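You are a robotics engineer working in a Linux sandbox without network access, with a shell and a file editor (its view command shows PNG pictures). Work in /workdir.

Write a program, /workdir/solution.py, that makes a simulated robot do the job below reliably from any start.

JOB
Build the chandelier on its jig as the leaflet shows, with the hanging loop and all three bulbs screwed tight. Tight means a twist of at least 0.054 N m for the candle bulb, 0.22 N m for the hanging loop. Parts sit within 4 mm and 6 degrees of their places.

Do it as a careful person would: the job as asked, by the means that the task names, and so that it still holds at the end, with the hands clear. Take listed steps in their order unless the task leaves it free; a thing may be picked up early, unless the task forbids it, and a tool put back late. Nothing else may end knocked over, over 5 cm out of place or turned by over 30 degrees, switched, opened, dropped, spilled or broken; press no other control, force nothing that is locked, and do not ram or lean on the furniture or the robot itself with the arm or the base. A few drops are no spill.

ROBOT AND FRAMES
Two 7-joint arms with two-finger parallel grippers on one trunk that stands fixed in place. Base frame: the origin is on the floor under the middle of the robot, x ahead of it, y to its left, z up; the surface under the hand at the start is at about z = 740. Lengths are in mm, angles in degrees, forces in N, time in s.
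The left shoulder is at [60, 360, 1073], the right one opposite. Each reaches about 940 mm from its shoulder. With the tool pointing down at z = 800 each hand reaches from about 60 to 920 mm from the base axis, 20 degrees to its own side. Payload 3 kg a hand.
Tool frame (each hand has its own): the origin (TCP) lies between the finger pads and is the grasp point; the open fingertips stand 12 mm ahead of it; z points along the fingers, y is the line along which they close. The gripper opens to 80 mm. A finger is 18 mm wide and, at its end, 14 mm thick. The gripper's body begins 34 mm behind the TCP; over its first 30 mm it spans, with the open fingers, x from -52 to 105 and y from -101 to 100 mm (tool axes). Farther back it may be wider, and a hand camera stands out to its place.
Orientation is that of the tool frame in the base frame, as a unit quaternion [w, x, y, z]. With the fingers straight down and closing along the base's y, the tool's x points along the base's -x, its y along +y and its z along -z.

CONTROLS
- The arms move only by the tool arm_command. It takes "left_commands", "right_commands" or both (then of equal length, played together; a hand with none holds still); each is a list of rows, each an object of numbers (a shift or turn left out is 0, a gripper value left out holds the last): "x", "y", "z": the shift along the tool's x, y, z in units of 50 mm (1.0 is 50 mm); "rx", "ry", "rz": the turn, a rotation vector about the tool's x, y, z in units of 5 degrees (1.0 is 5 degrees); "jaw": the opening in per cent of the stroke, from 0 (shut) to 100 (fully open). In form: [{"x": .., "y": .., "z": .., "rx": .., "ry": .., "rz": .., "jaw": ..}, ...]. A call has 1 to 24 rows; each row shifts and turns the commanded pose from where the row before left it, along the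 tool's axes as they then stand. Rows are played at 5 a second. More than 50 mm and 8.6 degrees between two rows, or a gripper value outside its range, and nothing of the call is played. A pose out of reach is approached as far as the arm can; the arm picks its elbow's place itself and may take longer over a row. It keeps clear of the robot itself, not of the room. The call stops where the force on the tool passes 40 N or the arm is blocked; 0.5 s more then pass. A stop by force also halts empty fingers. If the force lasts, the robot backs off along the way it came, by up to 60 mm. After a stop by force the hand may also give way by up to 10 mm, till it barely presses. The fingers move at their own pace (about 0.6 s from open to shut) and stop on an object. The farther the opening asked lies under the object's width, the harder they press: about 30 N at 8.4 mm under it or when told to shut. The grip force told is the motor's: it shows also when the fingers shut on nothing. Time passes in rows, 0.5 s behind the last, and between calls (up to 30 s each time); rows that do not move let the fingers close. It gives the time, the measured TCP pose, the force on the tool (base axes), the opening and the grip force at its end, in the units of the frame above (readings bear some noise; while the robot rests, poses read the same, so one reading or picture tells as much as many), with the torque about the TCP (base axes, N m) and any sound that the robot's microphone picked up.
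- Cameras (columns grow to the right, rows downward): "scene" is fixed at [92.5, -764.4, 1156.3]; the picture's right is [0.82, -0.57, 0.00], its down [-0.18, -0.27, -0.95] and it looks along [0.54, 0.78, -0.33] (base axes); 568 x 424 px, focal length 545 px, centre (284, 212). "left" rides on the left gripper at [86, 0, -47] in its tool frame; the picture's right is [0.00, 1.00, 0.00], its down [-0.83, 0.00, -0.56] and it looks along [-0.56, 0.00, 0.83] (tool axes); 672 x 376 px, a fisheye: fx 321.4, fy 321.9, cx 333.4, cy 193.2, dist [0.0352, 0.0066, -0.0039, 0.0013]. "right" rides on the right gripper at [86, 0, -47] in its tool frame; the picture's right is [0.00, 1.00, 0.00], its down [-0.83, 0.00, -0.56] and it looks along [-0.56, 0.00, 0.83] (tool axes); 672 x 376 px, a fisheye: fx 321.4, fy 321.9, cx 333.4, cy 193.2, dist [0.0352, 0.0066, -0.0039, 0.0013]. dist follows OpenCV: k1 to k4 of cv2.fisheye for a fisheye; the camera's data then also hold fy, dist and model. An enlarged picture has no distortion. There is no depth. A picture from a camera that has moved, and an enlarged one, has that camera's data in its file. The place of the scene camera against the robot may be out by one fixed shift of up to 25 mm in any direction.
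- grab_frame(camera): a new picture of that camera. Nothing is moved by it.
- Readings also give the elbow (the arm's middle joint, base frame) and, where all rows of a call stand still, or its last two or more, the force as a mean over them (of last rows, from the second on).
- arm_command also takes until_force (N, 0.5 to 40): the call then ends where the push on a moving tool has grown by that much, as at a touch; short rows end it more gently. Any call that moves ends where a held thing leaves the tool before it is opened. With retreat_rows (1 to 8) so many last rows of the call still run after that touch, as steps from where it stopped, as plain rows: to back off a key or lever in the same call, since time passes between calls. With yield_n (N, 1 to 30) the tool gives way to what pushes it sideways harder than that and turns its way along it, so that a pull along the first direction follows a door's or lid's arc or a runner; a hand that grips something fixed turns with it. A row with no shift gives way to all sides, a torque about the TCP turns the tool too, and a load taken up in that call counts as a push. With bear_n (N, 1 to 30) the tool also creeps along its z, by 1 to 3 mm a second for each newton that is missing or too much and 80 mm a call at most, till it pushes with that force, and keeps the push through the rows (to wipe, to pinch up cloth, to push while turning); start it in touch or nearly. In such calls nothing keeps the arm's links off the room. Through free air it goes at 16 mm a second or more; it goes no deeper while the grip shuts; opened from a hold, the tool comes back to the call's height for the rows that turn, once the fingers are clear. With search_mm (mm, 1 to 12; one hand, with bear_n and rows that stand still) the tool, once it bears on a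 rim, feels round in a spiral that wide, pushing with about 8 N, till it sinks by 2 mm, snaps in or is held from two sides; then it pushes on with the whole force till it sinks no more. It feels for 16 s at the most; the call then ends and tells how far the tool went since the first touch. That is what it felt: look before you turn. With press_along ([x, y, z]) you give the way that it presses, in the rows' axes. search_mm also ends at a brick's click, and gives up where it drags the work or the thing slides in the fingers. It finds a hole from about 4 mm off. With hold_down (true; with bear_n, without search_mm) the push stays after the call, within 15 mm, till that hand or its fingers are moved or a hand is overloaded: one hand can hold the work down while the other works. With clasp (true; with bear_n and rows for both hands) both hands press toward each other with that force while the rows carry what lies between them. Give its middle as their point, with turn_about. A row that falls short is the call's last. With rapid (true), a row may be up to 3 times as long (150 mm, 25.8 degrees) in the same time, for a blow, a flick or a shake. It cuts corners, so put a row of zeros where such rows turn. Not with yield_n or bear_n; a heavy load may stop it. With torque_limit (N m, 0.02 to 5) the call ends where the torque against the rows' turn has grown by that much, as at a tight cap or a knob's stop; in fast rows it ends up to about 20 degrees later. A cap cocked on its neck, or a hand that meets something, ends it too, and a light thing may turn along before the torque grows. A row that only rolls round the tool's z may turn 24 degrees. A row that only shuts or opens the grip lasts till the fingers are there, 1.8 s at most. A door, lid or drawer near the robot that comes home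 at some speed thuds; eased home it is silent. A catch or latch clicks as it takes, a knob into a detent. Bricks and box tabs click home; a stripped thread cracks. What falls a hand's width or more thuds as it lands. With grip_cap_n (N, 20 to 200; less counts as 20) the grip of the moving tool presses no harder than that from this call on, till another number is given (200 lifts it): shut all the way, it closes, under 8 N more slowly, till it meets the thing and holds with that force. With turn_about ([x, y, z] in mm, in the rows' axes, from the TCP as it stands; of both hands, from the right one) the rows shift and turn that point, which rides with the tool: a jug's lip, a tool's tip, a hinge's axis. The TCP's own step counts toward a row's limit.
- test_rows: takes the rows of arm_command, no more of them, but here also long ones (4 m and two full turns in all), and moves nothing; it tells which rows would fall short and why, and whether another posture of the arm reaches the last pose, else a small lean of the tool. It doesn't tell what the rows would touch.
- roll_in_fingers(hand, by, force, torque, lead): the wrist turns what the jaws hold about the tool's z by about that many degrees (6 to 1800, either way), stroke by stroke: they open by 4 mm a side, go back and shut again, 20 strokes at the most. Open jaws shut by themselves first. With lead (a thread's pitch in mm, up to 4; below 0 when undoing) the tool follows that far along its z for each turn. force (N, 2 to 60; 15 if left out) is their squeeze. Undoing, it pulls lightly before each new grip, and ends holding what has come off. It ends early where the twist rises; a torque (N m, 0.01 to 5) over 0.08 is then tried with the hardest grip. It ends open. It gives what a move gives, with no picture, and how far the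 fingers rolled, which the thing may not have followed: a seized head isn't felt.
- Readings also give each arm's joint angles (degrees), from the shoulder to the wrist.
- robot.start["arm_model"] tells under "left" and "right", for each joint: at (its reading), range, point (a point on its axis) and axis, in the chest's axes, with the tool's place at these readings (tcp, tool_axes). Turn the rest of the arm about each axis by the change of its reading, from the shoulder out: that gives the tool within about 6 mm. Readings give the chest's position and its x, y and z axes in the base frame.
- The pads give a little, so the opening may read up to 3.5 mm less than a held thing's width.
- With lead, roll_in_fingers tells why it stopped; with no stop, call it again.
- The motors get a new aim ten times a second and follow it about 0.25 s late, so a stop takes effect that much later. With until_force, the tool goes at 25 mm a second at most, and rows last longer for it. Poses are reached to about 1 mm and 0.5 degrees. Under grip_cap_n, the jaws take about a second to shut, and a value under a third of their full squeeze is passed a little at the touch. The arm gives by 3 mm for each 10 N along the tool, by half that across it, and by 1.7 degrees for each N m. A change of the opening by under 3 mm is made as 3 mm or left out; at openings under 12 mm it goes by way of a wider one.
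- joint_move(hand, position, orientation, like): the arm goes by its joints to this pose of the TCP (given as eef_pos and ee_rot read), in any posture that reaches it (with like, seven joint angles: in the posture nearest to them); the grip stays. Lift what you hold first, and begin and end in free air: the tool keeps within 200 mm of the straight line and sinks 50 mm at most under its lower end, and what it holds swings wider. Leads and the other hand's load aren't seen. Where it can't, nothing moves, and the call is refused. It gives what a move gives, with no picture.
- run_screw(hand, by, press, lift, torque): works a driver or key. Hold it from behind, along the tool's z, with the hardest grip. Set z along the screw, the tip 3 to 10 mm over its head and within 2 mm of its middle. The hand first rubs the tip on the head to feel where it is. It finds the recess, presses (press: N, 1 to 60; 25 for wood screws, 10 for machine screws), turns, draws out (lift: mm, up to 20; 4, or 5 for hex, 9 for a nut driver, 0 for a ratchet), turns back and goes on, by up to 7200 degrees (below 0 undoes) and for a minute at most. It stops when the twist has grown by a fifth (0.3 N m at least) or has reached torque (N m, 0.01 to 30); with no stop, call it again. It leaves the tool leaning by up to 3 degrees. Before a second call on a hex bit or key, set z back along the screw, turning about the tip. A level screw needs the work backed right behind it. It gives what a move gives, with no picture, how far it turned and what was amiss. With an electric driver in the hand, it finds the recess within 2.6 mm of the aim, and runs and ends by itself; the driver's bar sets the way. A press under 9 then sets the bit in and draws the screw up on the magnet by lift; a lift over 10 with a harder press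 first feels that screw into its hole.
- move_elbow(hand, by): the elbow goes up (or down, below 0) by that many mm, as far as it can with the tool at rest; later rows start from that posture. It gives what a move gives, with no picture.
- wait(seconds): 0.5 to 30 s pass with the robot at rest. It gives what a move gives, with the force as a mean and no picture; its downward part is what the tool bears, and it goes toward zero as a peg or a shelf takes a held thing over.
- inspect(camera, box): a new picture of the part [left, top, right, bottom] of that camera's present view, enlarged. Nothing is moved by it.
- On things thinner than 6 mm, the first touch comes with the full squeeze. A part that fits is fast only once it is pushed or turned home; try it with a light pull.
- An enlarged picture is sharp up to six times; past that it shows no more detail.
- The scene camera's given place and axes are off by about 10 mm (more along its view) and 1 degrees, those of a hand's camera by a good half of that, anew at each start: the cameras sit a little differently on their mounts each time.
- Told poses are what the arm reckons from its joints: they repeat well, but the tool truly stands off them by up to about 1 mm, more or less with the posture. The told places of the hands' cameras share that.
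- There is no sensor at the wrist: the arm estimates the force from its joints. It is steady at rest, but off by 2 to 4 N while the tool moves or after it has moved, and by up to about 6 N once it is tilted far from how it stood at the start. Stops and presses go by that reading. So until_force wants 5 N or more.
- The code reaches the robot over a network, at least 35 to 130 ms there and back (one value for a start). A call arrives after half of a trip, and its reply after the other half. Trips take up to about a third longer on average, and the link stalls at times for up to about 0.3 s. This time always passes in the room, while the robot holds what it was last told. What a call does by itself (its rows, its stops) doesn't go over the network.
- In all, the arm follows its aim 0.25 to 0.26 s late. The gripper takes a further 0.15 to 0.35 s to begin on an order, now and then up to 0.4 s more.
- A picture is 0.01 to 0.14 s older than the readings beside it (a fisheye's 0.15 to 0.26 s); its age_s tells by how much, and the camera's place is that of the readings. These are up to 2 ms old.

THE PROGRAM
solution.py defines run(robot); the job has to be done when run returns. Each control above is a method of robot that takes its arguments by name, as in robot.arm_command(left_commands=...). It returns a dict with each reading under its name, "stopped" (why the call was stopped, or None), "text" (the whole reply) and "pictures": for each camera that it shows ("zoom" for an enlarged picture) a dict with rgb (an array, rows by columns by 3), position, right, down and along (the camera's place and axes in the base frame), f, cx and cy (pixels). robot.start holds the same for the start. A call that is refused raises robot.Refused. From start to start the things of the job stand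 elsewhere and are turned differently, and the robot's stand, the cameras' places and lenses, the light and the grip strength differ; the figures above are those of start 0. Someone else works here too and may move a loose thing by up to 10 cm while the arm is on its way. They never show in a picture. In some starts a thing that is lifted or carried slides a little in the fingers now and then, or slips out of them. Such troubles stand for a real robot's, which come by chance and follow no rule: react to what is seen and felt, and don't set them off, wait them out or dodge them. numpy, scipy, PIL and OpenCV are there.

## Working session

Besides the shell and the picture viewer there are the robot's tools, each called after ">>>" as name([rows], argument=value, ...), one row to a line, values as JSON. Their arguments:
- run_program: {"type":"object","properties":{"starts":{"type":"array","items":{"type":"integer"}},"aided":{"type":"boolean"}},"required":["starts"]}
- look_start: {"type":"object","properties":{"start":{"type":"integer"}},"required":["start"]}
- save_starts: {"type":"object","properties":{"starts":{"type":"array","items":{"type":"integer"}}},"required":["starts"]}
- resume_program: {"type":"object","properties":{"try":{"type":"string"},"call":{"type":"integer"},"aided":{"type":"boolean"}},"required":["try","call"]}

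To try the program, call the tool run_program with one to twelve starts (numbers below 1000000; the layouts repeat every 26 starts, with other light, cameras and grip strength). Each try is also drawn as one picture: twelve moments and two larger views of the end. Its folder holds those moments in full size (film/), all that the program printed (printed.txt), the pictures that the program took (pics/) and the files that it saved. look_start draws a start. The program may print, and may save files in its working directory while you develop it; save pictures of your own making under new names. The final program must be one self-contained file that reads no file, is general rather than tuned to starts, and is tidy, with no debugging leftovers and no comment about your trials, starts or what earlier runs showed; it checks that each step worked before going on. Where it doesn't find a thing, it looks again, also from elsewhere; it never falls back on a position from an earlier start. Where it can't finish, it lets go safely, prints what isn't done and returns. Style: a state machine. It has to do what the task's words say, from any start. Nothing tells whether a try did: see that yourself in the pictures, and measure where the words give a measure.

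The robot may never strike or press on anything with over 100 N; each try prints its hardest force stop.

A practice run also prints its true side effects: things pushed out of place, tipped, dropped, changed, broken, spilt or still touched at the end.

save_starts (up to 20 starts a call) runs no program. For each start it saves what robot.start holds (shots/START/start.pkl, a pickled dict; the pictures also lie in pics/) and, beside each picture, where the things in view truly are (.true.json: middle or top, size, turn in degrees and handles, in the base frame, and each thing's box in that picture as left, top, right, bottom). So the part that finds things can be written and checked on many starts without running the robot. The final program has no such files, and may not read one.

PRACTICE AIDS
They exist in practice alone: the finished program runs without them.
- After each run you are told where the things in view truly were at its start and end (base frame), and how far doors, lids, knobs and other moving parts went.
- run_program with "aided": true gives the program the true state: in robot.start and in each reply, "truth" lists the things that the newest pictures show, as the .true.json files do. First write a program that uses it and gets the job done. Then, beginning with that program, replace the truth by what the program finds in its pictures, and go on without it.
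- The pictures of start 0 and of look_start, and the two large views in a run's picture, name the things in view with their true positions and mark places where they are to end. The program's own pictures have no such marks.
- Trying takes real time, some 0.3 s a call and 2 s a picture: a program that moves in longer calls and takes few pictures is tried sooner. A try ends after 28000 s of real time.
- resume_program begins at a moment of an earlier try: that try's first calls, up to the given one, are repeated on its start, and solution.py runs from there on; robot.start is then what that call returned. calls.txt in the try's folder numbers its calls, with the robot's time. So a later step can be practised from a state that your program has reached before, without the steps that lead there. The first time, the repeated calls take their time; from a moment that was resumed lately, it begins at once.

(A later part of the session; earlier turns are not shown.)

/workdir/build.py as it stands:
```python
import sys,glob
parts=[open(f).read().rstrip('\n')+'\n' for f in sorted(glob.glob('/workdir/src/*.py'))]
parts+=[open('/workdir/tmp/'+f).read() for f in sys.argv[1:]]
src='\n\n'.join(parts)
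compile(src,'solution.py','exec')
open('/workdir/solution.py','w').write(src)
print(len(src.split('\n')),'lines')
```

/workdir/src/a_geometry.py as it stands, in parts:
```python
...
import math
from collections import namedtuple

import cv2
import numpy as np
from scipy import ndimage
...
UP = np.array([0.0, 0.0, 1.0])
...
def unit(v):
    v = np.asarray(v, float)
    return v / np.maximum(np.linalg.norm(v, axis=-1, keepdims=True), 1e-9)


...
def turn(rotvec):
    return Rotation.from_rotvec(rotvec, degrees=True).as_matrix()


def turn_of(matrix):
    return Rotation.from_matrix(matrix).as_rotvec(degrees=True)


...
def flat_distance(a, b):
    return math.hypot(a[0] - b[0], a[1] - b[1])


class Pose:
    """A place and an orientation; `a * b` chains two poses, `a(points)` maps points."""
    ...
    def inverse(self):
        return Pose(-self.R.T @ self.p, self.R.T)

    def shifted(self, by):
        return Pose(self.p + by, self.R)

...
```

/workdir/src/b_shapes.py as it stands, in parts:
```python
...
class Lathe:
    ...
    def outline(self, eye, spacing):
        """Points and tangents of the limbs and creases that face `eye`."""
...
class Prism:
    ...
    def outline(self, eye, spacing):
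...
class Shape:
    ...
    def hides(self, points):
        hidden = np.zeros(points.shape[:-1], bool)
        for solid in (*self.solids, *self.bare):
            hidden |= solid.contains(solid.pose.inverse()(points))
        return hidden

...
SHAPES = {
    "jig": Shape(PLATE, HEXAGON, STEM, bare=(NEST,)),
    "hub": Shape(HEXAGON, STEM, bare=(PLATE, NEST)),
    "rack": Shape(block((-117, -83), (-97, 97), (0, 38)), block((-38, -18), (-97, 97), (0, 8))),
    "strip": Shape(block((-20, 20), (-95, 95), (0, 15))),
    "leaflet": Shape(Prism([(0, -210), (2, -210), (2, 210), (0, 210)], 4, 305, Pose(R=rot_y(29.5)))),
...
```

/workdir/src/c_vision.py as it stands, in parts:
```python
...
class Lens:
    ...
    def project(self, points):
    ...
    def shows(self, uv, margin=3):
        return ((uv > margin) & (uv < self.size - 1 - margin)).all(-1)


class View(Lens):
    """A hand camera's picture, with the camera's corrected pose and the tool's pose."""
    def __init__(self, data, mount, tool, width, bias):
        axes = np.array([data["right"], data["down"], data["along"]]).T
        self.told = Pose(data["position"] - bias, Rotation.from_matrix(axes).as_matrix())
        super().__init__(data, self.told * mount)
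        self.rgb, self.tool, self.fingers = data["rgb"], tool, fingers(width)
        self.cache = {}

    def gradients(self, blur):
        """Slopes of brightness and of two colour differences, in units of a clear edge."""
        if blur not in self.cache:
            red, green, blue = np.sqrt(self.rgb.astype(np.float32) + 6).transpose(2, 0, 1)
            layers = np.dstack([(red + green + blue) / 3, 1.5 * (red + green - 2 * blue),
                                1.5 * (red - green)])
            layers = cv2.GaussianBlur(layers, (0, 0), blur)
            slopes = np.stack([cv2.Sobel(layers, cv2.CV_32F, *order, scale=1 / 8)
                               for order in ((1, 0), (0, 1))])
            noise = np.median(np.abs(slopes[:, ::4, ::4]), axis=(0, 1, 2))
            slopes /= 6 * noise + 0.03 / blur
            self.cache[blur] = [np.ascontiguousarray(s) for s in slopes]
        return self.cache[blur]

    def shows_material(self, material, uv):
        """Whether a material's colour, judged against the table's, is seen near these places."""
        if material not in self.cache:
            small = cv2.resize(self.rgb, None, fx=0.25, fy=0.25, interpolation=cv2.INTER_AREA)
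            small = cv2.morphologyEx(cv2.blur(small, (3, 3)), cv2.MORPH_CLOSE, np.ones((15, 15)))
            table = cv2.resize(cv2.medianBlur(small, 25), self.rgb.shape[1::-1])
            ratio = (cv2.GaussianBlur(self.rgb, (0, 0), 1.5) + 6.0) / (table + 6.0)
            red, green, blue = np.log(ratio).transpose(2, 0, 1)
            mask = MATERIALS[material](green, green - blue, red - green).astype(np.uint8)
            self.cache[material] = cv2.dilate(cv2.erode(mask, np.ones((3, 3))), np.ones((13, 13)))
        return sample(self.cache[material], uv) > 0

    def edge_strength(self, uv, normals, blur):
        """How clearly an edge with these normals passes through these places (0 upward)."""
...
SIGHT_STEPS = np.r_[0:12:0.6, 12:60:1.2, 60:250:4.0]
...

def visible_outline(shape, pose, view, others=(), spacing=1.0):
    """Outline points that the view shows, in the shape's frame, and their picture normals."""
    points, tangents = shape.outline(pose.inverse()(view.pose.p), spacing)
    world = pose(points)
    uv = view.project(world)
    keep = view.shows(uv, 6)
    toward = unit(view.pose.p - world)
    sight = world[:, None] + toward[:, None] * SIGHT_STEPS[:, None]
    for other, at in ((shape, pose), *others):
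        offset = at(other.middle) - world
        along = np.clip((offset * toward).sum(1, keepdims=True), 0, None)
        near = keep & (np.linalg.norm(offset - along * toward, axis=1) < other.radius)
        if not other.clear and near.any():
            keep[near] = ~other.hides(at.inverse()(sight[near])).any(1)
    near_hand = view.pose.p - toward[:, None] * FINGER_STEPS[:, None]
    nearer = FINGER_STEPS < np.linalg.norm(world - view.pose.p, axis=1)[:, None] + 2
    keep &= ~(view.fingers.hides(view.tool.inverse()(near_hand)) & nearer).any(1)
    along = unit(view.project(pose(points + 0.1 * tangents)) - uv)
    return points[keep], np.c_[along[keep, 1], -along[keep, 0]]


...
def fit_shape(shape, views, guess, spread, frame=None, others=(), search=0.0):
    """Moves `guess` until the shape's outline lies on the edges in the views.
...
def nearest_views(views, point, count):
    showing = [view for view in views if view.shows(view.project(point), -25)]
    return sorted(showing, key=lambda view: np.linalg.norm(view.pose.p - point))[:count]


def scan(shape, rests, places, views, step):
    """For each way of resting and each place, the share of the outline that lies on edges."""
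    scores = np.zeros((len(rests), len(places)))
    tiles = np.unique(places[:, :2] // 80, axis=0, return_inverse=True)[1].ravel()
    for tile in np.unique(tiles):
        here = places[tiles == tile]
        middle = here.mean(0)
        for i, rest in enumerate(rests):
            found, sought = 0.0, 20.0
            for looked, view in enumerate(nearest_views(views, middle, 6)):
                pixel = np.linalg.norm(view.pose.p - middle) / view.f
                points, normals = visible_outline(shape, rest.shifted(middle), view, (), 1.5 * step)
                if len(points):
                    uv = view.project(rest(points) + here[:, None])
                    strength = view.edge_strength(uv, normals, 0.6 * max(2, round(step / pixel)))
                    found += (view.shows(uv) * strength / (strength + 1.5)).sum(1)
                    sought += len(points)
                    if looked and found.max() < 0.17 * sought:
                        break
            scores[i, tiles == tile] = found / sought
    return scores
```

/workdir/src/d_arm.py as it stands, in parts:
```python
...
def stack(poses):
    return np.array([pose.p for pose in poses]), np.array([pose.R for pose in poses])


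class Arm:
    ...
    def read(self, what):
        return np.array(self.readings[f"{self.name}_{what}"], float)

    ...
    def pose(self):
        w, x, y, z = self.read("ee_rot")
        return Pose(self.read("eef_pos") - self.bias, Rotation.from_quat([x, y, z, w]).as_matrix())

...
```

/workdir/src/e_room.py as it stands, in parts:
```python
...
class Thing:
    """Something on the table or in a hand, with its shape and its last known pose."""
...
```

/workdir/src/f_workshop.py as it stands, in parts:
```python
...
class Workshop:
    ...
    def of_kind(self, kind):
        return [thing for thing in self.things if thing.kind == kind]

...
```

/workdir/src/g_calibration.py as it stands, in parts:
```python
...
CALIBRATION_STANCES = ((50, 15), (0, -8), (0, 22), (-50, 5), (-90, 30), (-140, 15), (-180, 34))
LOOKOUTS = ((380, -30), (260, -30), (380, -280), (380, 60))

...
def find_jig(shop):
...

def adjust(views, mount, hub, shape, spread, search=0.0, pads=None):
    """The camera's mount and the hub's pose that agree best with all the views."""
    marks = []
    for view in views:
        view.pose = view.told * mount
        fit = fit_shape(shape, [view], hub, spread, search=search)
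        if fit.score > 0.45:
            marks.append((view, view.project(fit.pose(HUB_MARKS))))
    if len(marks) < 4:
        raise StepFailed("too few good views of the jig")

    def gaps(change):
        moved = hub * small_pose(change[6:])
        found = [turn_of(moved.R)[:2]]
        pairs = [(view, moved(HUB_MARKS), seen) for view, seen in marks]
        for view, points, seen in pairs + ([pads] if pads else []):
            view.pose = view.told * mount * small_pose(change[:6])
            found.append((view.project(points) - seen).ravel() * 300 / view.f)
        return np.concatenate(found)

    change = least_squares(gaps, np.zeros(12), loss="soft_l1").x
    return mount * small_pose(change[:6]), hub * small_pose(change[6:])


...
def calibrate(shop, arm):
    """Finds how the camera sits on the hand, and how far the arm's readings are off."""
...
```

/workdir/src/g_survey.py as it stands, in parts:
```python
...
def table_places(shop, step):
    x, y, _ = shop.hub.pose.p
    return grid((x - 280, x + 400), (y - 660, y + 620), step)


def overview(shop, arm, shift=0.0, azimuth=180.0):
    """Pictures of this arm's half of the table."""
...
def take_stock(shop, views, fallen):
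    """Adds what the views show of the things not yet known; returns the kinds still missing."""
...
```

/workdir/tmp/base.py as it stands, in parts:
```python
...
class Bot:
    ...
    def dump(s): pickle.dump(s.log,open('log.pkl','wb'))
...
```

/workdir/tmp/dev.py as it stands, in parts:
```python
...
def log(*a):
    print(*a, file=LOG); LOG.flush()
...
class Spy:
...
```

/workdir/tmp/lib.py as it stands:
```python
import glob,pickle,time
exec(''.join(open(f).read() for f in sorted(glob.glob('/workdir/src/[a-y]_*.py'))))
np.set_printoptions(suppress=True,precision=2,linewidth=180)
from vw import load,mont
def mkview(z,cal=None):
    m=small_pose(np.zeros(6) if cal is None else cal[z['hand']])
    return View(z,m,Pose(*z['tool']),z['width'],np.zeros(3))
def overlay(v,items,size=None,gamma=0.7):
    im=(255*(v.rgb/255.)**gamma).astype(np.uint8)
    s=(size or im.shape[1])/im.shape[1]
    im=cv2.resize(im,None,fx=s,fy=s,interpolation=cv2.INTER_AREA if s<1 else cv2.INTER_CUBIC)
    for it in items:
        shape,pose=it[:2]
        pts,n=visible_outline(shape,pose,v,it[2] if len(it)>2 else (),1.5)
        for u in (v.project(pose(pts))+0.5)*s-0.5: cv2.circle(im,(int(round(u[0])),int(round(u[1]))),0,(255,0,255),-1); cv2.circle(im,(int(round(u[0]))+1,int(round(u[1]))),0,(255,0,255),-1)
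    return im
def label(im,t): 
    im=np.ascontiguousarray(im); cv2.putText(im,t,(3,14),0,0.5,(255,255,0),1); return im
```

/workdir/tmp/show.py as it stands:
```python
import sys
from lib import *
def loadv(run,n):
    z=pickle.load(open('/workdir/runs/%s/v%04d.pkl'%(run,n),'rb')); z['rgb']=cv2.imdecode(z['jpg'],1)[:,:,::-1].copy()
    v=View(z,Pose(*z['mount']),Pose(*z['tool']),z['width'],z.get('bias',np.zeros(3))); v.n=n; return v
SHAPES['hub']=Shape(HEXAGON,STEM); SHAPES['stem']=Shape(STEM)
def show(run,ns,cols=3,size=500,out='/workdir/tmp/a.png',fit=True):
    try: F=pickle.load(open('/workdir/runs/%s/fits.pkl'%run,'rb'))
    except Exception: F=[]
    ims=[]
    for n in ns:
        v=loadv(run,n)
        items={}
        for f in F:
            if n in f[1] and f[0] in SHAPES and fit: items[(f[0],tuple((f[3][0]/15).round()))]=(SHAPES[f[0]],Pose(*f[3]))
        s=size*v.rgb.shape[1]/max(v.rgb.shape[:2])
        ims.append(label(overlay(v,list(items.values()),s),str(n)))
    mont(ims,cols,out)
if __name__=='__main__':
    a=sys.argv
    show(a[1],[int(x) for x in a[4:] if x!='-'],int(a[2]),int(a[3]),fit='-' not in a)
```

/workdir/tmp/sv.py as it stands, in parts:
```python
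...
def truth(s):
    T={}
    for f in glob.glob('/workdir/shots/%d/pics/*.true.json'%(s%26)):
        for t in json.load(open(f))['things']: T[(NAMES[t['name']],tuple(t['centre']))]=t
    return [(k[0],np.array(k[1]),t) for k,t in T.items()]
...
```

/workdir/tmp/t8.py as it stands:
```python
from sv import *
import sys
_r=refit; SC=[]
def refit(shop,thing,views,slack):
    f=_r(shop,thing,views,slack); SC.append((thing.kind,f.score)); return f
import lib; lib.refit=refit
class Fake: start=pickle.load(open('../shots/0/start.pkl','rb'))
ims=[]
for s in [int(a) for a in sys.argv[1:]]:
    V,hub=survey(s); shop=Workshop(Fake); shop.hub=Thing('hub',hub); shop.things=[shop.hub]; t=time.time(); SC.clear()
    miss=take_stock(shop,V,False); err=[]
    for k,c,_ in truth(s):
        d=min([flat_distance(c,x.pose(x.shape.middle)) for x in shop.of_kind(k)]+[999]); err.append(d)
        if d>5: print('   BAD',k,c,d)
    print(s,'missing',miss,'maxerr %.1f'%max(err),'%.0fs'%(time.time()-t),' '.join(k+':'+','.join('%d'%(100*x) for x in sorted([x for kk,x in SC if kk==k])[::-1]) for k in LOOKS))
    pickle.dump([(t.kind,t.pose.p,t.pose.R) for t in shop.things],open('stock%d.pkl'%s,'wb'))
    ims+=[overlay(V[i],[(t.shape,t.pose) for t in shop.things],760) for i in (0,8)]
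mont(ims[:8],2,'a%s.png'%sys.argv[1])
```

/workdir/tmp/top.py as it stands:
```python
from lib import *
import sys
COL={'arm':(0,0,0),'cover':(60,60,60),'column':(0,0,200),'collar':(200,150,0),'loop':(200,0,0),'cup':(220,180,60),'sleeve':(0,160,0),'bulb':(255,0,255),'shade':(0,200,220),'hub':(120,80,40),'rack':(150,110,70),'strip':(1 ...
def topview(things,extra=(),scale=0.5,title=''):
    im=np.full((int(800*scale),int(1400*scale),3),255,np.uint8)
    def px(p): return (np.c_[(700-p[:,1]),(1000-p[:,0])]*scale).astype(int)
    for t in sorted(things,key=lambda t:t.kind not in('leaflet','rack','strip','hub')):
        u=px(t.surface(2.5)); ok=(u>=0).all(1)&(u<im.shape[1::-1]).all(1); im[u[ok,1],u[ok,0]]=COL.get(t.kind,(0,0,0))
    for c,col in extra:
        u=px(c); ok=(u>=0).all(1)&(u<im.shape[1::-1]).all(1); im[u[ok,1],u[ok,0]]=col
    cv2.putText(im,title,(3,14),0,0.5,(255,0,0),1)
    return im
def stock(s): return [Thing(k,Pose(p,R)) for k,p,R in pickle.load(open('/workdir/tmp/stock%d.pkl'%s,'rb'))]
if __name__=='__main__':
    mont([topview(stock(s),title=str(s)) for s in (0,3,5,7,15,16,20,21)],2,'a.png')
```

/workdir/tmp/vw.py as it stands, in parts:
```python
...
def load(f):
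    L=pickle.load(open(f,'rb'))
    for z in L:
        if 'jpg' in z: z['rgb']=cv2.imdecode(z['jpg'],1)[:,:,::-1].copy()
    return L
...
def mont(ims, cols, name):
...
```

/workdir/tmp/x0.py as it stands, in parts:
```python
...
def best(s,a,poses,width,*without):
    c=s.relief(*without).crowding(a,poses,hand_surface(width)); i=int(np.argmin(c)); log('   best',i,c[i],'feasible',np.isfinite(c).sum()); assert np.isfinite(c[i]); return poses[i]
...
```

View /workdir/tmp/a.png

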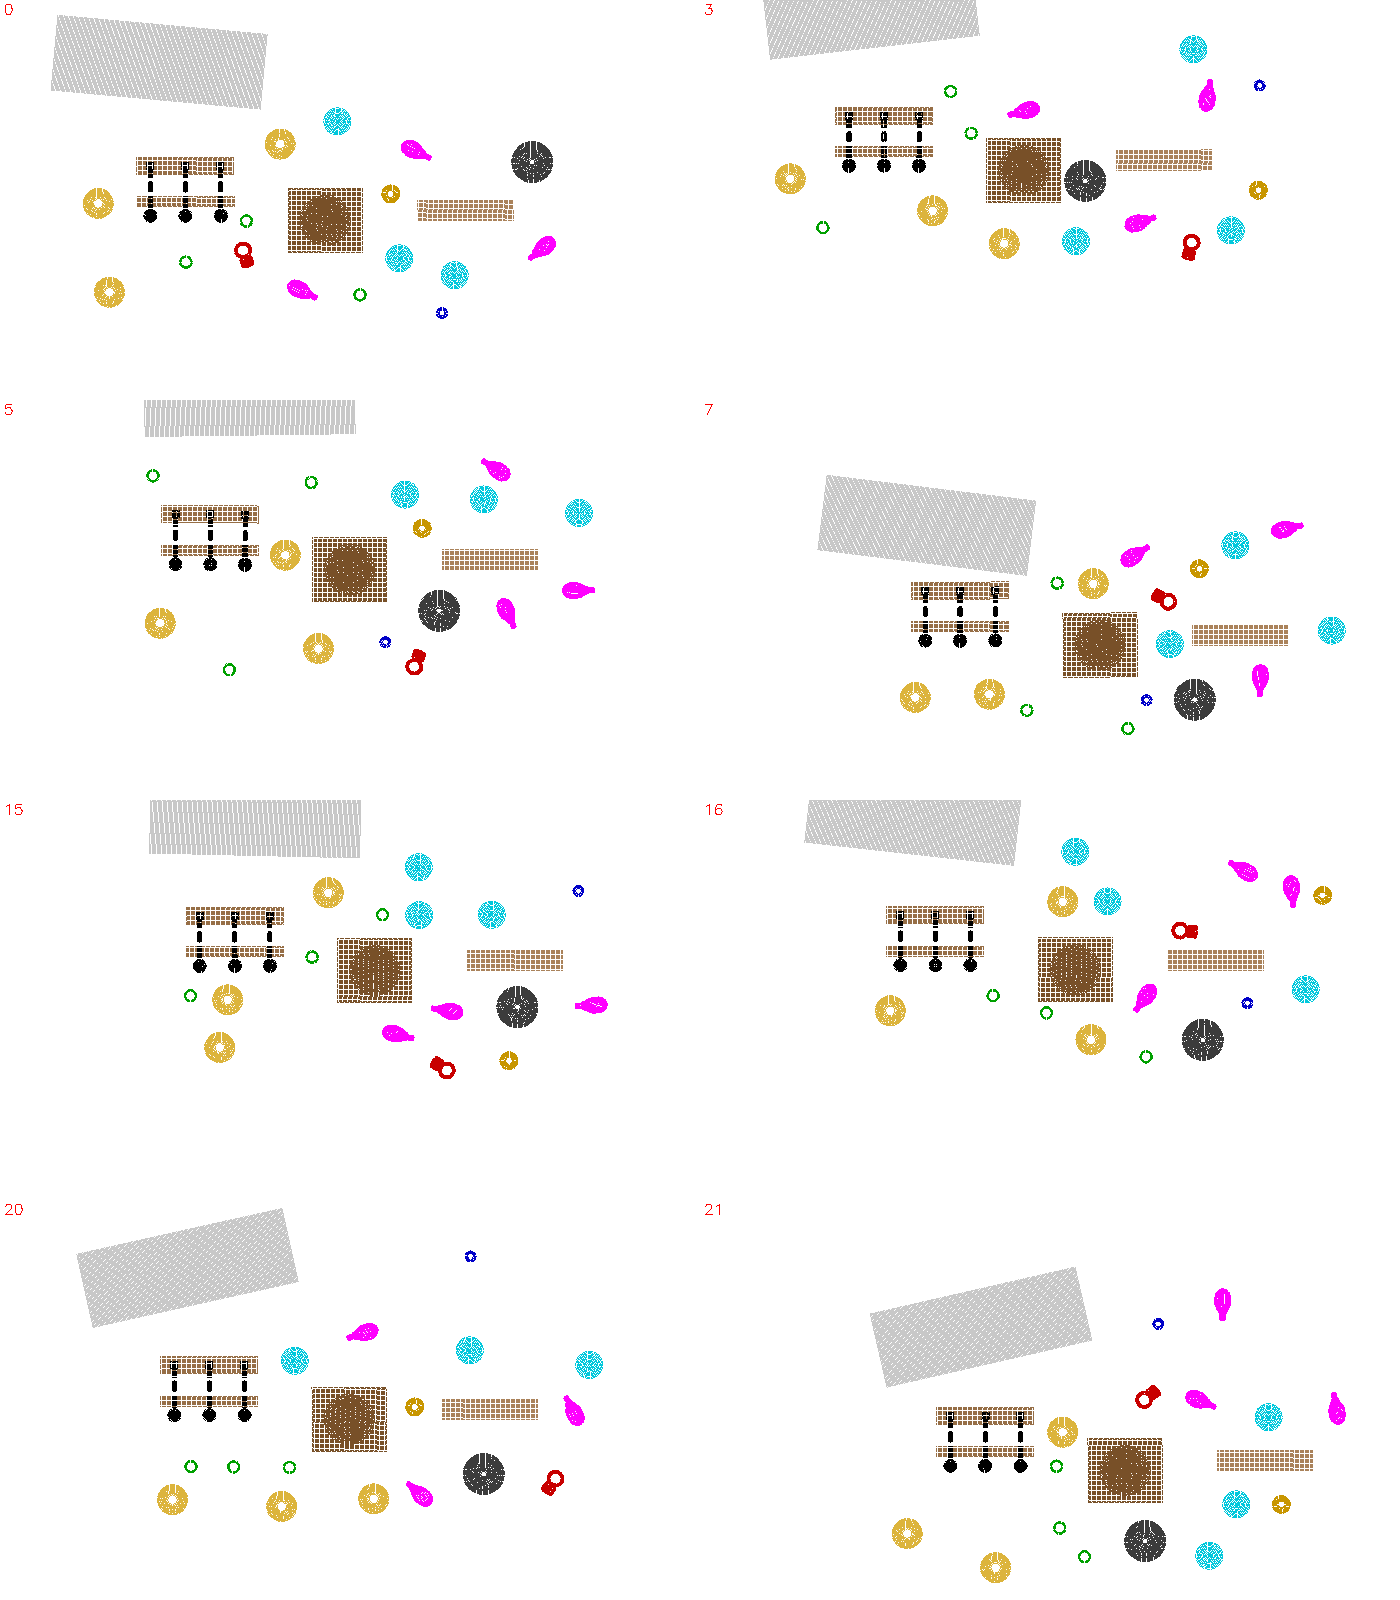

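```bash
cd /workdir; cat > tmp/x6.py <<'E'
def run(robot):
    try:
        s=Workshop(Spy(robot)); find_jig(s); log('jig',s.hub.pose.p); V=[]
        for a in s.arms[::-1]:
            V+=calibrate(s,a); log('CAL',a.name,a.mount.p,turn_of(a.mount.R).round(2).tolist(),a.bias,s.hub.pose.p,turn_of(s.hub.pose.R),len(V))
            V+=overview(s,a)
        t=time.process_time(); miss=take_stock(s,V,False); log('STOCK',miss,time.process_time()-t)
        pickle.dump([(t.kind,t.pose.p,t.pose.R) for t in s.things],open('stock.pkl','wb')); log('done',s.arms[0].readings['time'])
        pickle.dump([(v.n,v.pose.p,v.pose.R) for v in V],open('views.pkl','wb'))
        print('missing',miss)
    except Exception: log(traceback.format_exc()); print('EXC')
E
python3 build.py dev.py x6.py; df -h /workdir | tail -1; du -sh runs
```

```text
1356 lines
/dev/vda        252G  2.2G   79G   3% /
676M	runs
```

>>> run_program(starts=[2,4,6,8,9,10,11,12])

```text
start 2: the simulator could not run this start; take another

start 4: the simulator could not run this start; take another

start 6: the program ran to its end; ended at 116 s after 98 calls; force stops 0; side effects: none; picture: runs/022_start6/film.png
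truly, at the start (base frame, mm): chandelier arm middle [667.0, 210.0, 803.0], turned -180.0 degrees; brass cup middle [759.0, 70.0, 747.0], turned -40.0 degrees; candle sleeve middle [508.0, 306.0, 765.0], turned -80.0 degrees; glass shade middle [700.0, -138.0, 795.0], turned 145.0 degrees; chandelier arm middle [667.0, 280.0, 803.0], turned -180.0 degrees; brass cup middle [461.0, -77.0, 747.0], turned -154.0 degrees; candle sleeve middle [480.0, 188.0, 765.0], turned -38.0 degrees; glass shade middle [496.0, -380.0, 795.0], turned 93.0 degrees; chandelier arm middle [667.0, 350.0, 803.0], turned -180.0 degrees; brass cup middle [787.0, 175.0, 747.0], turned 172.0 degrees; candle sleeve middle [441.0, 324.0, 765.0], turned 171.0 degrees; glass shade middle [774.0, -434.0, 795.0], turned 170.0 degrees; hub cover middle [537.0, -235.0, 755.0], turned 53.0 degrees; stem column middle [431.0, -243.0, 777.0], turned -174.0 degrees; brass collar middle [572.0, -378.0, 752.0], turned 40.0 degrees; candle bulb middle [471.0, 112.0, 757.0], turned 67.0 degrees
truly, at the end (base frame, mm): chandelier arm middle [667.0, 210.0, 803.0], turned -180.0 degrees; brass cup middle [759.0, 70.0, 747.0], turned -40.0 degrees; candle sleeve middle [508.0, 306.0, 765.0], turned -80.0 degrees; glass shade middle [700.0, -138.0, 795.0], turned 145.0 degrees; chandelier arm middle [667.0, 280.0, 803.0], turned -180.0 degrees; brass cup middle [461.0, -77.0, 747.0], turned -154.0 degrees; candle sleeve middle [480.0, 188.0, 765.0], turned -38.0 degrees; glass shade middle [496.0, -380.0, 795.0], turned 93.0 degrees; chandelier arm middle [667.0, 350.0, 803.0], turned -180.0 degrees; brass cup middle [787.0, 175.0, 747.0], turned 172.0 degrees; candle sleeve middle [441.0, 324.0, 765.0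], turned 171.0 degrees; glass shade middle [774.0, -434.0, 795.0], turned 170.0 degrees; hub cover middle [537.0, -235.0, 755.0], turned 53.0 degrees; stem column middle [431.0, -243.0, 777.0], turned -174.0 degrees; brass collar middle [572.0, -378.0, 752.0], turned 40.0 degrees; candle bulb middle [471.0, 112.0, 757.0], turned 67.0 degrees
EXC

start 8: the simulator could not run this start; take another

start 9: the simulator could not run this start; take another

start 10: the simulator could not run this start; take another

start 11: the simulator could not run this start; take another

start 12: the simulator could not run this start; take another
```

```bash
cd /workdir; ls -d runs/022*; for d in runs/022*; do echo $d; ls $d | wc -l; tail -3 $d/calls_dev.txt 2>/dev/null | cut -c1-200; done; tail -20 runs/022_start6/dev.txt; free -m; dmesg 2>/dev/null | tail -5; ps aux --sort=-rss | head -8
```

```text
runs/022_start10
runs/022_start11
runs/022_start12
runs/022_start2
runs/022_start4
runs/022_start6
runs/022_start8
runs/022_start9
runs/022_start10
45
118 147.1 arm_command {'left_commands': 14} p [ 554.   319.8 1070.5] F [ 1.7  0.6 -2.5] M [-0.04, 0.3, 0.18] w 79.9 0.1 None | left joints allow a turn about the tool's z of: [210.0, -110.0] 1.8s
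119 148.1 wait {'seconds': 0.5} p [ 298.8 -349.3 1078.8] F [ 2.1  0.8 -1.1] M [-0.13, -0.01, -0.1] w 79.9 0.0 None |  0.5s
120 grab_frame {'camera': 'left'}  1.1s
runs/022_start11
45
115 135.1 arm_command {'left_commands': 14} p [ 357.4  117.9 1071. ] F [-1.2 -0.3 -0.7] M [0.07, 0.2, -0.01] w 80.0 0.1 None | left joints allow a turn about the tool's z of: [240.0, -140.0] 2.0s
116 136.2 wait {'seconds': 0.5} p [ 301.7 -549.7 1077.6] F [-0.5  2.1 -1.8] M [-0.14, -0.04, -0.14] w 80.0 0.1 None |  0.6s
117 grab_frame {'camera': 'left'}  1.0s
runs/022_start12
45
115 143.3 arm_command {'left_commands': 14} p [ 354.7  169.4 1069.1] F [0.7 1.4 1.2] M [-0.27, 0.18, -0.3] w 80.1 0.0 None | left joints allow a turn about the tool's z of: [230.0, -150.0] 1.3s
116 144.4 wait {'seconds': 0.5} p [ 300.5 -499.6 1076.9] F [ 1.6  0.2 -0.1] M [0.08, 0.21, 0.08] w 80.1 0.0 None |  0.5s
117 grab_frame {'camera': 'left'}  1.0s
runs/022_start2
45
116 141.0 arm_command {'left_commands': 14} p [ 404.8  170.7 1069.7] F [ 0.2  0.3 -0.4] M [0.08, 0.21, 0.07] w 79.9 0.0 None | left joints allow a turn about the tool's z of: [230.0, -150.0] 1.9s
117 142.1 wait {'seconds': 0.5} p [ 300.3 -500.1 1079.1] F [ 0.6  1.  -0.3] M [-0.36, 0.17, -0.03] w 79.9 0.0 None |  0.7s
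118 grab_frame {'camera': 'left'}  1.4s
runs/022_start4
45
117 140.8 arm_command {'left_commands': 14} p [ 452.2  270.8 1070.4] F [-1.3 -2.7  0.5] M [0.29, -0.03, -0.24] w 80.2 0.0 None | left joints allow a turn about the tool's z of: [210.0, -170.0] 2.0s
118 141.8 wait {'seconds': 0.5} p [ 300.2 -400.5 1076.4] F [-0.2  0.6 -1. ] M [-0.16, -0.09, -0.07] w 80.2 0.1 None |  0.8s
119 grab_frame {'camera': 'left'}  1.2s
runs/022_start6
43
96 115.8 wait {'seconds': 0.5} p [ 297.6 -448.9 1079.9] F [-0.7  0.8  1.9] M [-0.1, -0.05, -0.07] w 80.0 0.1 None |  0.6s
97 inspect {'camera': 'left', 'box': [246, 111, 419, 273]}  1.3s
98 grab_frame {'camera': 'left'}  1.4s
runs/022_start8
45
117 139.2 arm_command {'left_commands': 14} p [ 453.9  320.5 1070.6] F [-0.2 -3.2 -0.3] M [0.34, 0.08, -0.07] w 80.0 0.0 None | left joints allow a turn about the tool's z of: [210.0, -120.0] head pan
118 140.2 wait {'seconds': 0.5} p [ 301.8 -349.9 1077.2] F [-1.1  0.6  0.2] M [-0.18, -0.08, 0.07] w 80.0 0.0 None | head pan, tilt: [8.7, 47.8] 0.7s
119 grab_frame {'camera': 'left'}  0.9s
runs/022_start9
45
117 147.8 arm_command {'left_commands': 14} p [ 453.4  320.4 1069.2] F [ 0.   1.5 -0.8] M [-0.22, 0.09, -0.02] w 80.0 0.0 None | left joints allow a turn about the tool's z of: [210.0, -170.0] 1.6s
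118 148.9 wait {'seconds': 0.5} p [ 300.2 -349.7 1079.2] F [-0.8 -1.3 -1.1] M [0.16, -0.11, 0.01] w 80.0 0.1 None |  0.6s
119 grab_frame {'camera': 'left'}  0.9s
   fit hub [37] at [609.4   0.2 738.8] d [-0.4  0.2 -0.6] r [0.1 0.2 0. ] score 0.88
CAL right [  1.2  -5.1 -15.7] [-0.49, -0.46, 0.63] [ 0.   0.  -0.8] [610.  -0. 740.] [ 0.   0.  -0.1] 7
   fit jig [67] at [602.7  12.1 740.3] d [-7.3 12.1  0.3] r [ 0.8  0.2 -0.9] score 0.23
   fit jig [72] at [607.7   9.3 750.7] d [-2.3  9.3 10.7] r [-0.2  0.9  0.9] score 0.58
   fit jig [77] at [613.3  10.4 754.9] d [ 3.3 10.5 14.9] r [-0.7 -0.2  0.1] score 0.31
   fit jig [82] at [617.2   9.3 748.5] d [7.2 9.3 8.5] r [1.7 1.9 0.8] score 0.32
   fit jig [87] at [620.5  -7.2 747.9] d [10.5 -7.2  7.9] r [-0.2  0.2  0.7] score 0.33
   fit jig [92] at [610.7 -11.9 744.6] d [  0.7 -11.9   4.6] r [-1.2  0.8  0.8] score 0.50
   fit jig [97] at [601.3 -12.8 743.7] d [ -8.7 -12.8   3.7] r [-0.7  0.8  0.7] score 0.38
Traceback (most recent call last):
  File "solution.py", line 1349, in run
    V+=calibrate(s,a); log('CAL',a.name,a.mount.p,turn_of(a.mount.R).round(2).tolist(),a.bias,s.hub.pose.p,turn_of(s.hub.pose.R),len(V))
       ~~~~~~~~~^^^^^
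  File "solution.py", line 1026, in calibrate
    mount, hub = adjust(views, arm.mount, hub, SHAPES["jig"], [12, 12, 12, 2, 2, 2], 30)
                 ~~~~~~^^^^^^^^^^^^^^^^^^^^^^^^^^^^^^^^^^^^^^^^^^^^^^^^^^^^^^^^^^^^^^^^^
  File "solution.py", line 995, in adjust
    raise StepFailed("too few good views of the jig")
<run_path>.StepFailed: too few good views of the jig

               total        used        free      shared  buff/cache   available
Mem:            3984         276        3761          13         141        3707
Swap:              0           0           0
USER       PID %CPU %MEM    VSZ   RSS TTY      STAT START   TIME COMMAND
root         1  0.3  0.3  65428 13324 ?        S<Ll 15:47   0:37 /process_api --firecracker-init --addr 0.0.0.0:2024 --max-ws-buffer-size 32768 --block-local-connections --log-vsock-port 5002 --control-vsock-port 5001 --listen-vsock-port 2024 --tcp-readiness-only --auth-required
agent     6194  0.0  0.1   7112  4236 ?        R    18:41   0:00 ps aux --sort=-rss
agent     6195  0.0  0.0   7696  3220 ?        S    18:41   0:00 head -8
agent     6153  0.0  0.0   5928  3184 ?        S    18:41   0:00 bash /dev/fd/3
agent      444  0.0  0.0   5928  3108 ?        Ss   15:47   0:00 bash /dev/fd/3
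agent     6154  9.0  0.0   5668  2888 ?        S    18:41   0:00 bash /dev/fd/3
```

```bash
cd /workdir; for d in runs/022*; do echo $d $(stat -c '%y' $d/calls_dev.txt $d/dev.txt $d/v0001.pkl | cut -c12-19) $(tail -1 $d/dev.txt | cut -c1-60); done; ls runs/022_start2 | tr '\n' ' '; cat runs/022_start2/printed.txt; grep -h "CAL" runs/022*/dev.txt; cd tmp; cp stock0.pkl s0.bak; /usr/bin/env python3 - <<'E'
import resource,subprocess,sys
subprocess.run([sys.executable,'t8.py','0']); print(resource.getrusage(resource.RUSAGE_CHILDREN))
E
```

```text
runs/022_start10 18:26:34 18:27:55 18:23:42 fit leaflet [112, 108, 98, 104, 38, 8] at [903.6 510.1 73
runs/022_start11 18:26:33 18:27:53 18:23:41 fit leaflet [91, 43, 101, 33, 86, 105] at [571.7 -23.1 73
runs/022_start12 18:26:52 18:36:29 18:24:06 fit leaflet [105, 101, 43, 86, 8, 81] at [585.1 120.7 739
runs/022_start2 18:26:32 18:27:45 18:23:42 fit leaflet [92, 33, 102, 43, 87, 28] at [634.3 35.9 740
runs/022_start4 18:26:34 18:27:51 18:23:40 fit leaflet [33, 93, 103, 98, 44, 68] at [667. -44.9 739
runs/022_start6 18:26:32 18:26:35 18:24:06
runs/022_start8 18:26:46 18:36:24 18:24:04 fit leaflet [93, 103, 33, 88, 98, 38] at [679.2 196.5 740
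runs/022_start9 18:26:57 18:36:29 18:24:04 fit leaflet [111, 107, 8, 103, 98, 38] at [754.5 510.4 74
calls_dev.txt dev.txt fits.pkl pics printed.txt solution.py v0001.pkl v0007.pkl v0008.pkl v0012.pkl v0013.pkl v0017.pkl v0018.pkl v0022.pkl v0023.pkl v0027.pkl v0028.pkl v0032.pkl v0033.pkl v0037.pkl v0038.pkl v0043.pkl v0047.pkl v0051.pkl v0055.pkl v0059.pkl v0066.pkl v0067.pkl v0071.pkl v0072.pkl v0076.pkl v0077.pkl v0081.pkl v0082.pkl v0086.pkl v0087.pkl v0091.pkl v0092.pkl v0096.pkl v0097.pkl v0102.pkl v0106.pkl v0110.pkl v0114.pkl v0118.pkl CAL right [  1.9  -1.  -11. ] [0.11, 0.04, 0.04] [ 0.   0.  -1.3] [710.   99.8 740. ] [ 0.   0.  -0.1] 7
CAL left [ -2.5  -2.5 -14.6] [-0.44, -0.09, 0.1] [-0.9 -0.7  0.2] [710.   99.8 740. ] [ 0.   0.  -0.1] 19
CAL right [-0.5  5.4  5.2] [-0.09, 0.42, 0.05] [ 0.   0.  -0.7] [511.4 -98.4 740. ] [0. 0. 0.] 7
CAL left [-1.7  3.8 -1.2] [-0.18, 0.27, -0.16] [ 0.8 -3.8 -0. ] [511.4 -98.4 740. ] [0. 0. 0.] 19
CAL right [ 1.  -1.2 -6.9] [0.61, 0.6, -0.27] [ 0.   0.  -1.1] [509.8 -49.  740. ] [0.  0.  0.1] 7
CAL left [4.4 0.4 1.3] [-0.4, 0.1, 0.46] [ 0.5 -1.1 -0.6] [509.8 -49.  740. ] [0.  0.  0.1] 19
CAL right [-0.4  5.3 -4.4] [0.34, 0.09, -0.26] [ 0.   0.  -0.6] [560.5 -49.9 740. ] [0.  0.  0.1] 7
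CAL left [ 0.1 -2.3 -9.2] [-0.03, -0.07, -0.36] [-1.3  0.1 -0.2] [560.5 -49.9 740. ] [0.  0.  0.1] 19
CAL right [-0.   0.7 -9.3] [-0.24, 0.57, 0.18] [ 0.   0.  -1.9] [608.8  49.6 740. ] [ 0.   0.  -0.2] 7
CAL left [-0.9 -3.   2.8] [0.12, 0.24, 0.11] [-1.   2.2 -0.2] [608.8  49.6 740. ] [ 0.   0.  -0.2] 19
CAL right [  1.2  -5.1 -15.7] [-0.49, -0.46, 0.63] [ 0.   0.  -0.8] [610.  -0. 740.] [ 0.   0.  -0.1] 7
    V+=calibrate(s,a); log('CAL',a.name,a.mount.p,turn_of(a.mount.R).round(2).tolist(),a.bias,s.hub.pose.p,turn_of(s.hub.pose.R),len(V))
CAL right [-1.9  3.4 -7.2] [-0.44, -0.61, 0.14] [ 0.   0.  -0.8] [609.3 100.1 740. ] [0.  0.  0.1] 7
CAL left [ 2.6  3.5 -2.4] [0.05, 0.21, -1.06] [ 0.2  0.6 -0.3] [609.3 100.1 740. ] [0.  0.  0.1] 19
CAL right [ 1.4  0.9 -8.8] [0.32, 0.06, -0.06] [ 0.   0.  -1.2] [608.8 100.4 740. ] [0. 0. 0.] 7
CAL left [-1.5 -2.6 -3.2] [0.05, -0.11, -0.35] [0.4 0.3 0.3] [608.8 100.4 740. ] [0. 0. 0.] 19
0 missing [] maxerr 2.5 109s leaflet:80,49,47 arm:49,49,46,20,16 strip:82,62,61 cover:73,36,24 cup:65,61,60,22,19 collar:63,33,28 column:74,40,35 loop:69,35,25 bulb:66,65,64,35,22 sleeve:62,62,57,27,24 shade:72,66,53,25,25
resource.struct_rusage(ru_utime=106.376294, ru_stime=0.8587429999999999, ru_maxrss=610200, ru_ixrss=0, ru_idrss=0, ru_isrss=0, ru_minflt=273281, ru_majflt=168, ru_nswap=0, ru_inblock=468552, ru_oublock=1808, ru_msgsnd=0, ru_msgrcv=0, ru_nsignals=0, ru_nvcsw=897, ru_nivcsw=388)
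```

```bash
cd /workdir; python3 - <<'E'
import re
p='src/c_vision.py'; s=open(p).read()
old=s[s.index("    def gradients(self, blur):"):s.index("    def shows_material")]
new='''    @lru_cache(maxsize=16)
    def gradients(self, blur):
        """Slopes of brightness and of two colour differences, in units of a clear edge."""
        red, green, blue = np.sqrt(self.rgb.astype(np.float32) + 6).transpose(2, 0, 1)
        layers = np.dstack([(red + green + blue) / 3, 1.5 * (red + green - 2 * blue),
                            1.5 * (red - green)])
        layers = cv2.GaussianBlur(layers, (0, 0), blur)
        slopes = np.stack([cv2.Sobel(layers, cv2.CV_32F, *order, scale=1 / 8)
                           for order in ((1, 0), (0, 1))])
        noise = np.median(np.abs(slopes[:, ::4, ::4]), axis=(0, 1, 2))
        slopes /= 6 * noise + 0.03 / blur
        return slopes

'''
s=s.replace(old,new).replace("self.cache","self.masks")
open(p,'w').write(s)
p='src/a_geometry.py'; s=open(p).read()
s=s.replace("from collections import namedtuple\n","from collections import namedtuple\nfrom enum import Enum, auto\nfrom functools import lru_cache\n")
open(p,'w').write(s)
E
cd tmp; cat > t10.py <<'E'
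from show import *
import sys,resource,cProfile,pstats
class Fake: start=pickle.load(open('../shots/0/start.pkl','rb'))
import re
def views_of(run):
    txt=open('/workdir/runs/%s/dev.txt'%run).read()
    calls=open('/workdir/runs/%s/calls_dev.txt'%run).read()
    ns=[int(n) for n in re.findall(r'^(\d+) grab_frame',calls,re.M)][1:]
    V=[loadv(run,n) for n in ns]
    Z={n:pickle.load(open('/workdir/runs/%s/v%04d.pkl'%(run,n),'rb')) for n in ns}
    last={Z[n]['hand']:Z[n] for n in ns}
    out=[]
    for n in ns:
        z=Z[n]; l=last[z['hand']]; z['rgb']=cv2.imdecode(z['jpg'],1)[:,:,::-1].copy()
        v=View(z,Pose(*l['mount']),Pose(z['tool'][0]+z['bias']-l['bias'],z['tool'][1]),z['width'],l['bias']); v.n=n; out.append(v)
    m=re.search(r'CAL right .*\] \[(.*)\] \[(.*)\] \d+',txt)
    return out,Pose([float(x) for x in m.group(1).split()],turn([float(x) for x in m.group(2).split()]))
if __name__=='__main__':
  from sv import truth
  _f=find
  def find(shop,kind,*a):
    t=time.time(); r=_f(shop,kind,*a); print(kind,'%.0f'%(time.time()-t),end=' '); return r
  import lib; lib.find=find
  for s in map(int,sys.argv[2:]):
    V,hub=views_of('%s_start%d'%(sys.argv[1],s)); shop=Workshop(Fake); shop.hub=Thing('hub',hub); shop.things=[shop.hub]; t=time.time()
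    pr=cProfile.Profile(); 
    if len(sys.argv)==3: pr.enable()
    miss=take_stock(shop,V,False); pr.disable(); err=[]
    for k,c,_ in truth(s):
        d=min([flat_distance(c,x.pose(x.shape.middle)) for x in shop.of_kind(k)]+[999]); err.append(d)
        if d>5: print('   BAD',k,c,d)
    print('\n',s,'missing',miss,'maxerr %.1f'%max(err),'%.0fs'%(time.time()-t),resource.getrusage(0).ru_maxrss//1000,'MB',flush=True)
    pickle.dump([(t.kind,t.pose.p,t.pose.R) for t in shop.things],open('stock%d.pkl'%(s%26),'wb'))
    if len(sys.argv)==3: pstats.Stats(pr).sort_stats('tottime').print_stats(14)
E
python3 t10.py 022 2
```

```text
leaflet 30 arm 34 strip 16 cover 2 cup 2 collar 1 column 2 loop 34 bulb 24 sleeve 3 shade 2 
 2 missing [] maxerr 1.3 151s 311 MB
         61651932 function calls in 151.338 seconds

   Ordered by: internal time
   List reduced from 269 to 14 due to restriction <14>

   ncalls  tottime  percall  cumtime  percall filename:lineno(function)
  1094183   19.106    0.000   19.106    0.000 {method 'reduce' of 'numpy.ufunc' objects}
  1299803   15.610    0.000   15.850    0.000 <string>:102(__call__)
   188076   10.208    0.000   20.115    0.000 <string>:211(contains)
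    28372    9.341    0.000   98.582    0.003 <string>:439(visible_outline)
   273593    9.334    0.000   17.563    0.000 <string>:375(project)
    56226    5.502    0.000    5.502    0.000 {remap}
    30779    4.846    0.000    6.598    0.000 <string>:169(contains)
    32836    4.761    0.000   33.242    0.001 <string>:179(outline)
    27993    4.642    0.000   25.842    0.001 <string>:425(edge_strength)
      805    3.841    0.005    8.995    0.011 <string>:400(gradients)
   310876    2.929    0.000   11.689    0.000 <string>:136(dotted)
       11    2.860    0.260  139.667   12.697 <string>:555(scan)
```

```bash
cd /workdir; python3 - <<'E'
p='src/c_vision.py'; s=open(p).read()
s=s.replace('''    along = unit(view.project(pose(points + 0.1 * tangents)) - uv)
    return points[keep], np.c_[along[keep, 1], -along[keep, 0]]
''','''    return points[keep], picture_normals(view, pose, points[keep], tangents[keep])
''')
s=s.replace('''def visible_outline(shape''','''def picture_normals(view, pose, points, tangents):
    ends = view.project(pose([points, points + 0.1 * tangents]))
    return unit(ends[1] - ends[0])[:, ::-1] * (1, -1)


def visible_outline(shape''')
old=s[s.index("def scan("):]
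new='''@lru_cache(maxsize=2000)
def rough_outline(shape, direction, spacing):
    """The outline points and tangents that are seen from about this direction."""
    eye = shape.middle + 400 * unit(direction)
    points, tangents = shape.outline(eye, spacing)
    sight = points[:, None] + unit(eye - points)[:, None] * SIGHT_STEPS[:, None]
    keep = ~shape.hides(sight).any(1)
    return points[keep], tangents[keep]


def scan(shape, rests, places, views, step):
    """For each way of resting and each place, the share of the outline that lies on edges."""
    scores = np.zeros((len(rests), len(places)))
    tiles = np.unique(places[:, :2] // 80, axis=0, return_inverse=True)[1].ravel()
    for tile in np.unique(tiles):
        here = places[tiles == tile]
        middle = here.mean(0)
        nearest = nearest_views(views, middle, 6)
        for i, rest in enumerate(rests):
            found, sought, pose = 0.0, 20.0, rest.shifted(middle)
            for looked, view in enumerate(nearest):
                eye = pose.inverse()(view.pose.p) - shape.middle
                points, tangents = rough_outline(shape, tuple(np.round(8 * unit(eye))), 1.5 * step)
                shown = view.shows(view.project(pose(points)), 6)
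                if shown.any():
                    normals = picture_normals(view, pose, points[shown], tangents[shown])
                    uv = view.project(rest(points[shown]) + here[:, None])
                    blur = 0.6 * max(2, round(step * view.f / np.linalg.norm(view.pose.p - middle)))
                    strength = view.edge_strength(uv, normals, blur)
                    found += (view.shows(uv) * strength / (strength + 1.5)).sum(1)
                    sought += shown.sum()
                    if looked and found.max() < 0.17 * sought:
                        break
            scores[i, tiles == tile] = found / sought
    return scores
'''
s=s.replace(old,new); open(p,'w').write(s)

p='src/g_calibration.py'; s=open(p).read()
s=s.replace('''def adjust(views''','''def rough_mount(views, hub):
    """The camera's shift along its view that lets the jig's outline fit best."""
    def score(mount):
        for view in views:
            view.pose = view.told * mount
        return sum(fit_shape(SHAPES["jig"], [view], hub, ROUGH_SPREAD, search=30).score
                   for view in views)

    return max((Pose(UP * depth) for depth in (0, -11, 11, -22, 22)), key=score)


def adjust(views''')
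s=s.replace('''    mount, hub = adjust(views, arm.mount, hub, SHAPES["jig"], [12, 12, 12, 2, 2, 2], 30)''','''    mount, hub = adjust(views, rough_mount(views[:3], hub), hub, SHAPES["jig"], ROUGH_SPREAD, 30)''')
s=s.replace('''LOOKOUTS =''','''ROUGH_SPREAD = (12, 12, 12, 2, 2, 2)
LOOKOUTS =''')
open(p,'w').write(s)
E
cd tmp; (python3 t10.py 022 2 4 8 9 > o1.txt &  python3 t10.py 022 10 11 12 > o2.txt; wait); cat o1.txt o2.txt; cat > t11.py <<'E'
from show import *
V=[loadv('022_start6',n) for n in (67,72,77,82,87,92,97)]
hub=Pose((610,0,740)); t=time.time(); m=rough_mount(V[:3],hub); print(m.p,time.time()-t)
m,h=adjust(V,m,hub,SHAPES['jig'],ROUGH_SPREAD,30); print(m.p,turn_of(m.R),h.p)
m,h=adjust(V,m,h,SHAPES['hub'],[2,2,2,.5,.5,.5]); print(m.p,turn_of(m.R),h.p)
E
python3 t11.py
```

```text
leaflet 11 arm 10 strip 6 cover 2 cup 2 collar 1 column 2 loop 10 bulb 6 sleeve 2 shade 2 
 2 missing [] maxerr 1.3 54s 307 MB
leaflet 11 arm 8 strip 6 cover 2 cup 1 collar 1 column 1 loop 8 bulb 5 sleeve 2 shade 2    BAD column [ 520. -153.  777.] 339.86798702578676

 4 missing [] maxerr 339.9 48s 328 MB
leaflet 11 arm 8 strip 7 cover 2 cup 2 collar 1 column 1 loop 9 bulb 5 sleeve 2 shade 2 
 8 missing [] maxerr 2.0 49s 333 MB
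leaflet 10 arm 8 strip 6 cover 2 cup 2 collar 1 column 2 loop 10 bulb 6 sleeve 2 shade 2 
 9 missing [] maxerr 2.4 51s 333 MB
leaflet 11 arm 10 strip 6 cover 2 cup 2 collar 1 column 2 loop 10 bulb 7 sleeve 2 shade 2 
 10 missing [] maxerr 2.6 53s 314 MB
leaflet 12 arm 9 strip 6 cover 2 cup 1 collar 1 column 2 loop 9 bulb 6 sleeve 2 shade 2 
 11 missing [] maxerr 3.1 51s 334 MB
leaflet 11 arm 9 strip 6 cover 2 cup 1 collar 1 column 1 loop 9 bulb 6 sleeve 2 shade 2 
 12 missing [] maxerr 1.8 49s 334 MB
[ 0.  0. 22.] 3.5967531204223633
[-6.23 -5.36 21.85] [ 0.03 -0.45  0.64] [610.08   0.39 739.82]
[-6.25 -5.89 19.17] [-0.06 -0.45  0.63] [610.04   0.43 740.12]
```

```bash
cd /workdir/tmp; cat > t12.py <<'E'
from t10 import *
import lib
V,hub=views_of('022_start4'); shop=Workshop(Fake); shop.hub=Thing('hub',hub)
from top import stock
shop.things=[t for t in stock(4) if t.kind in('hub','leaflet','arm','rack','strip','cover','cup','collar')]
_r=refit; out=[]
def rf(shop,thing,views,slack):
    f=_r(shop,thing,views,slack); print(thing.pose.p,f.pose.p,f.score); out.append(f); return f
lib.refit=rf
find(shop,'column',1,V,table_places(shop,3))
ims=[]
for f in out[:3]:
    for v in nearest_views(V,f.pose.p,4):
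        im=overlay(v,[(SHAPES['column'],f.pose)],1344); u=(v.project(f.pose((0,0,37)))*2).astype(int)
        im=np.pad(im,((150,150),(150,150),(0,0)))[max(u[1],0):max(u[1],0)+300,max(u[0],0):max(u[0],0)+300]; ims.append(im)
mont(ims,4,'a.png')
E
python3 t12.py
```

```text
[604.8 187.6 740. ] [606.28 187.77 740.01] 0.45429344619435946
[721.8  58.6 740. ] [720.72  58.83 740.01] 0.45870065318179565
[556.8 184.6 740. ] [558.76 184.65 740.01] 0.4709231352571568
```

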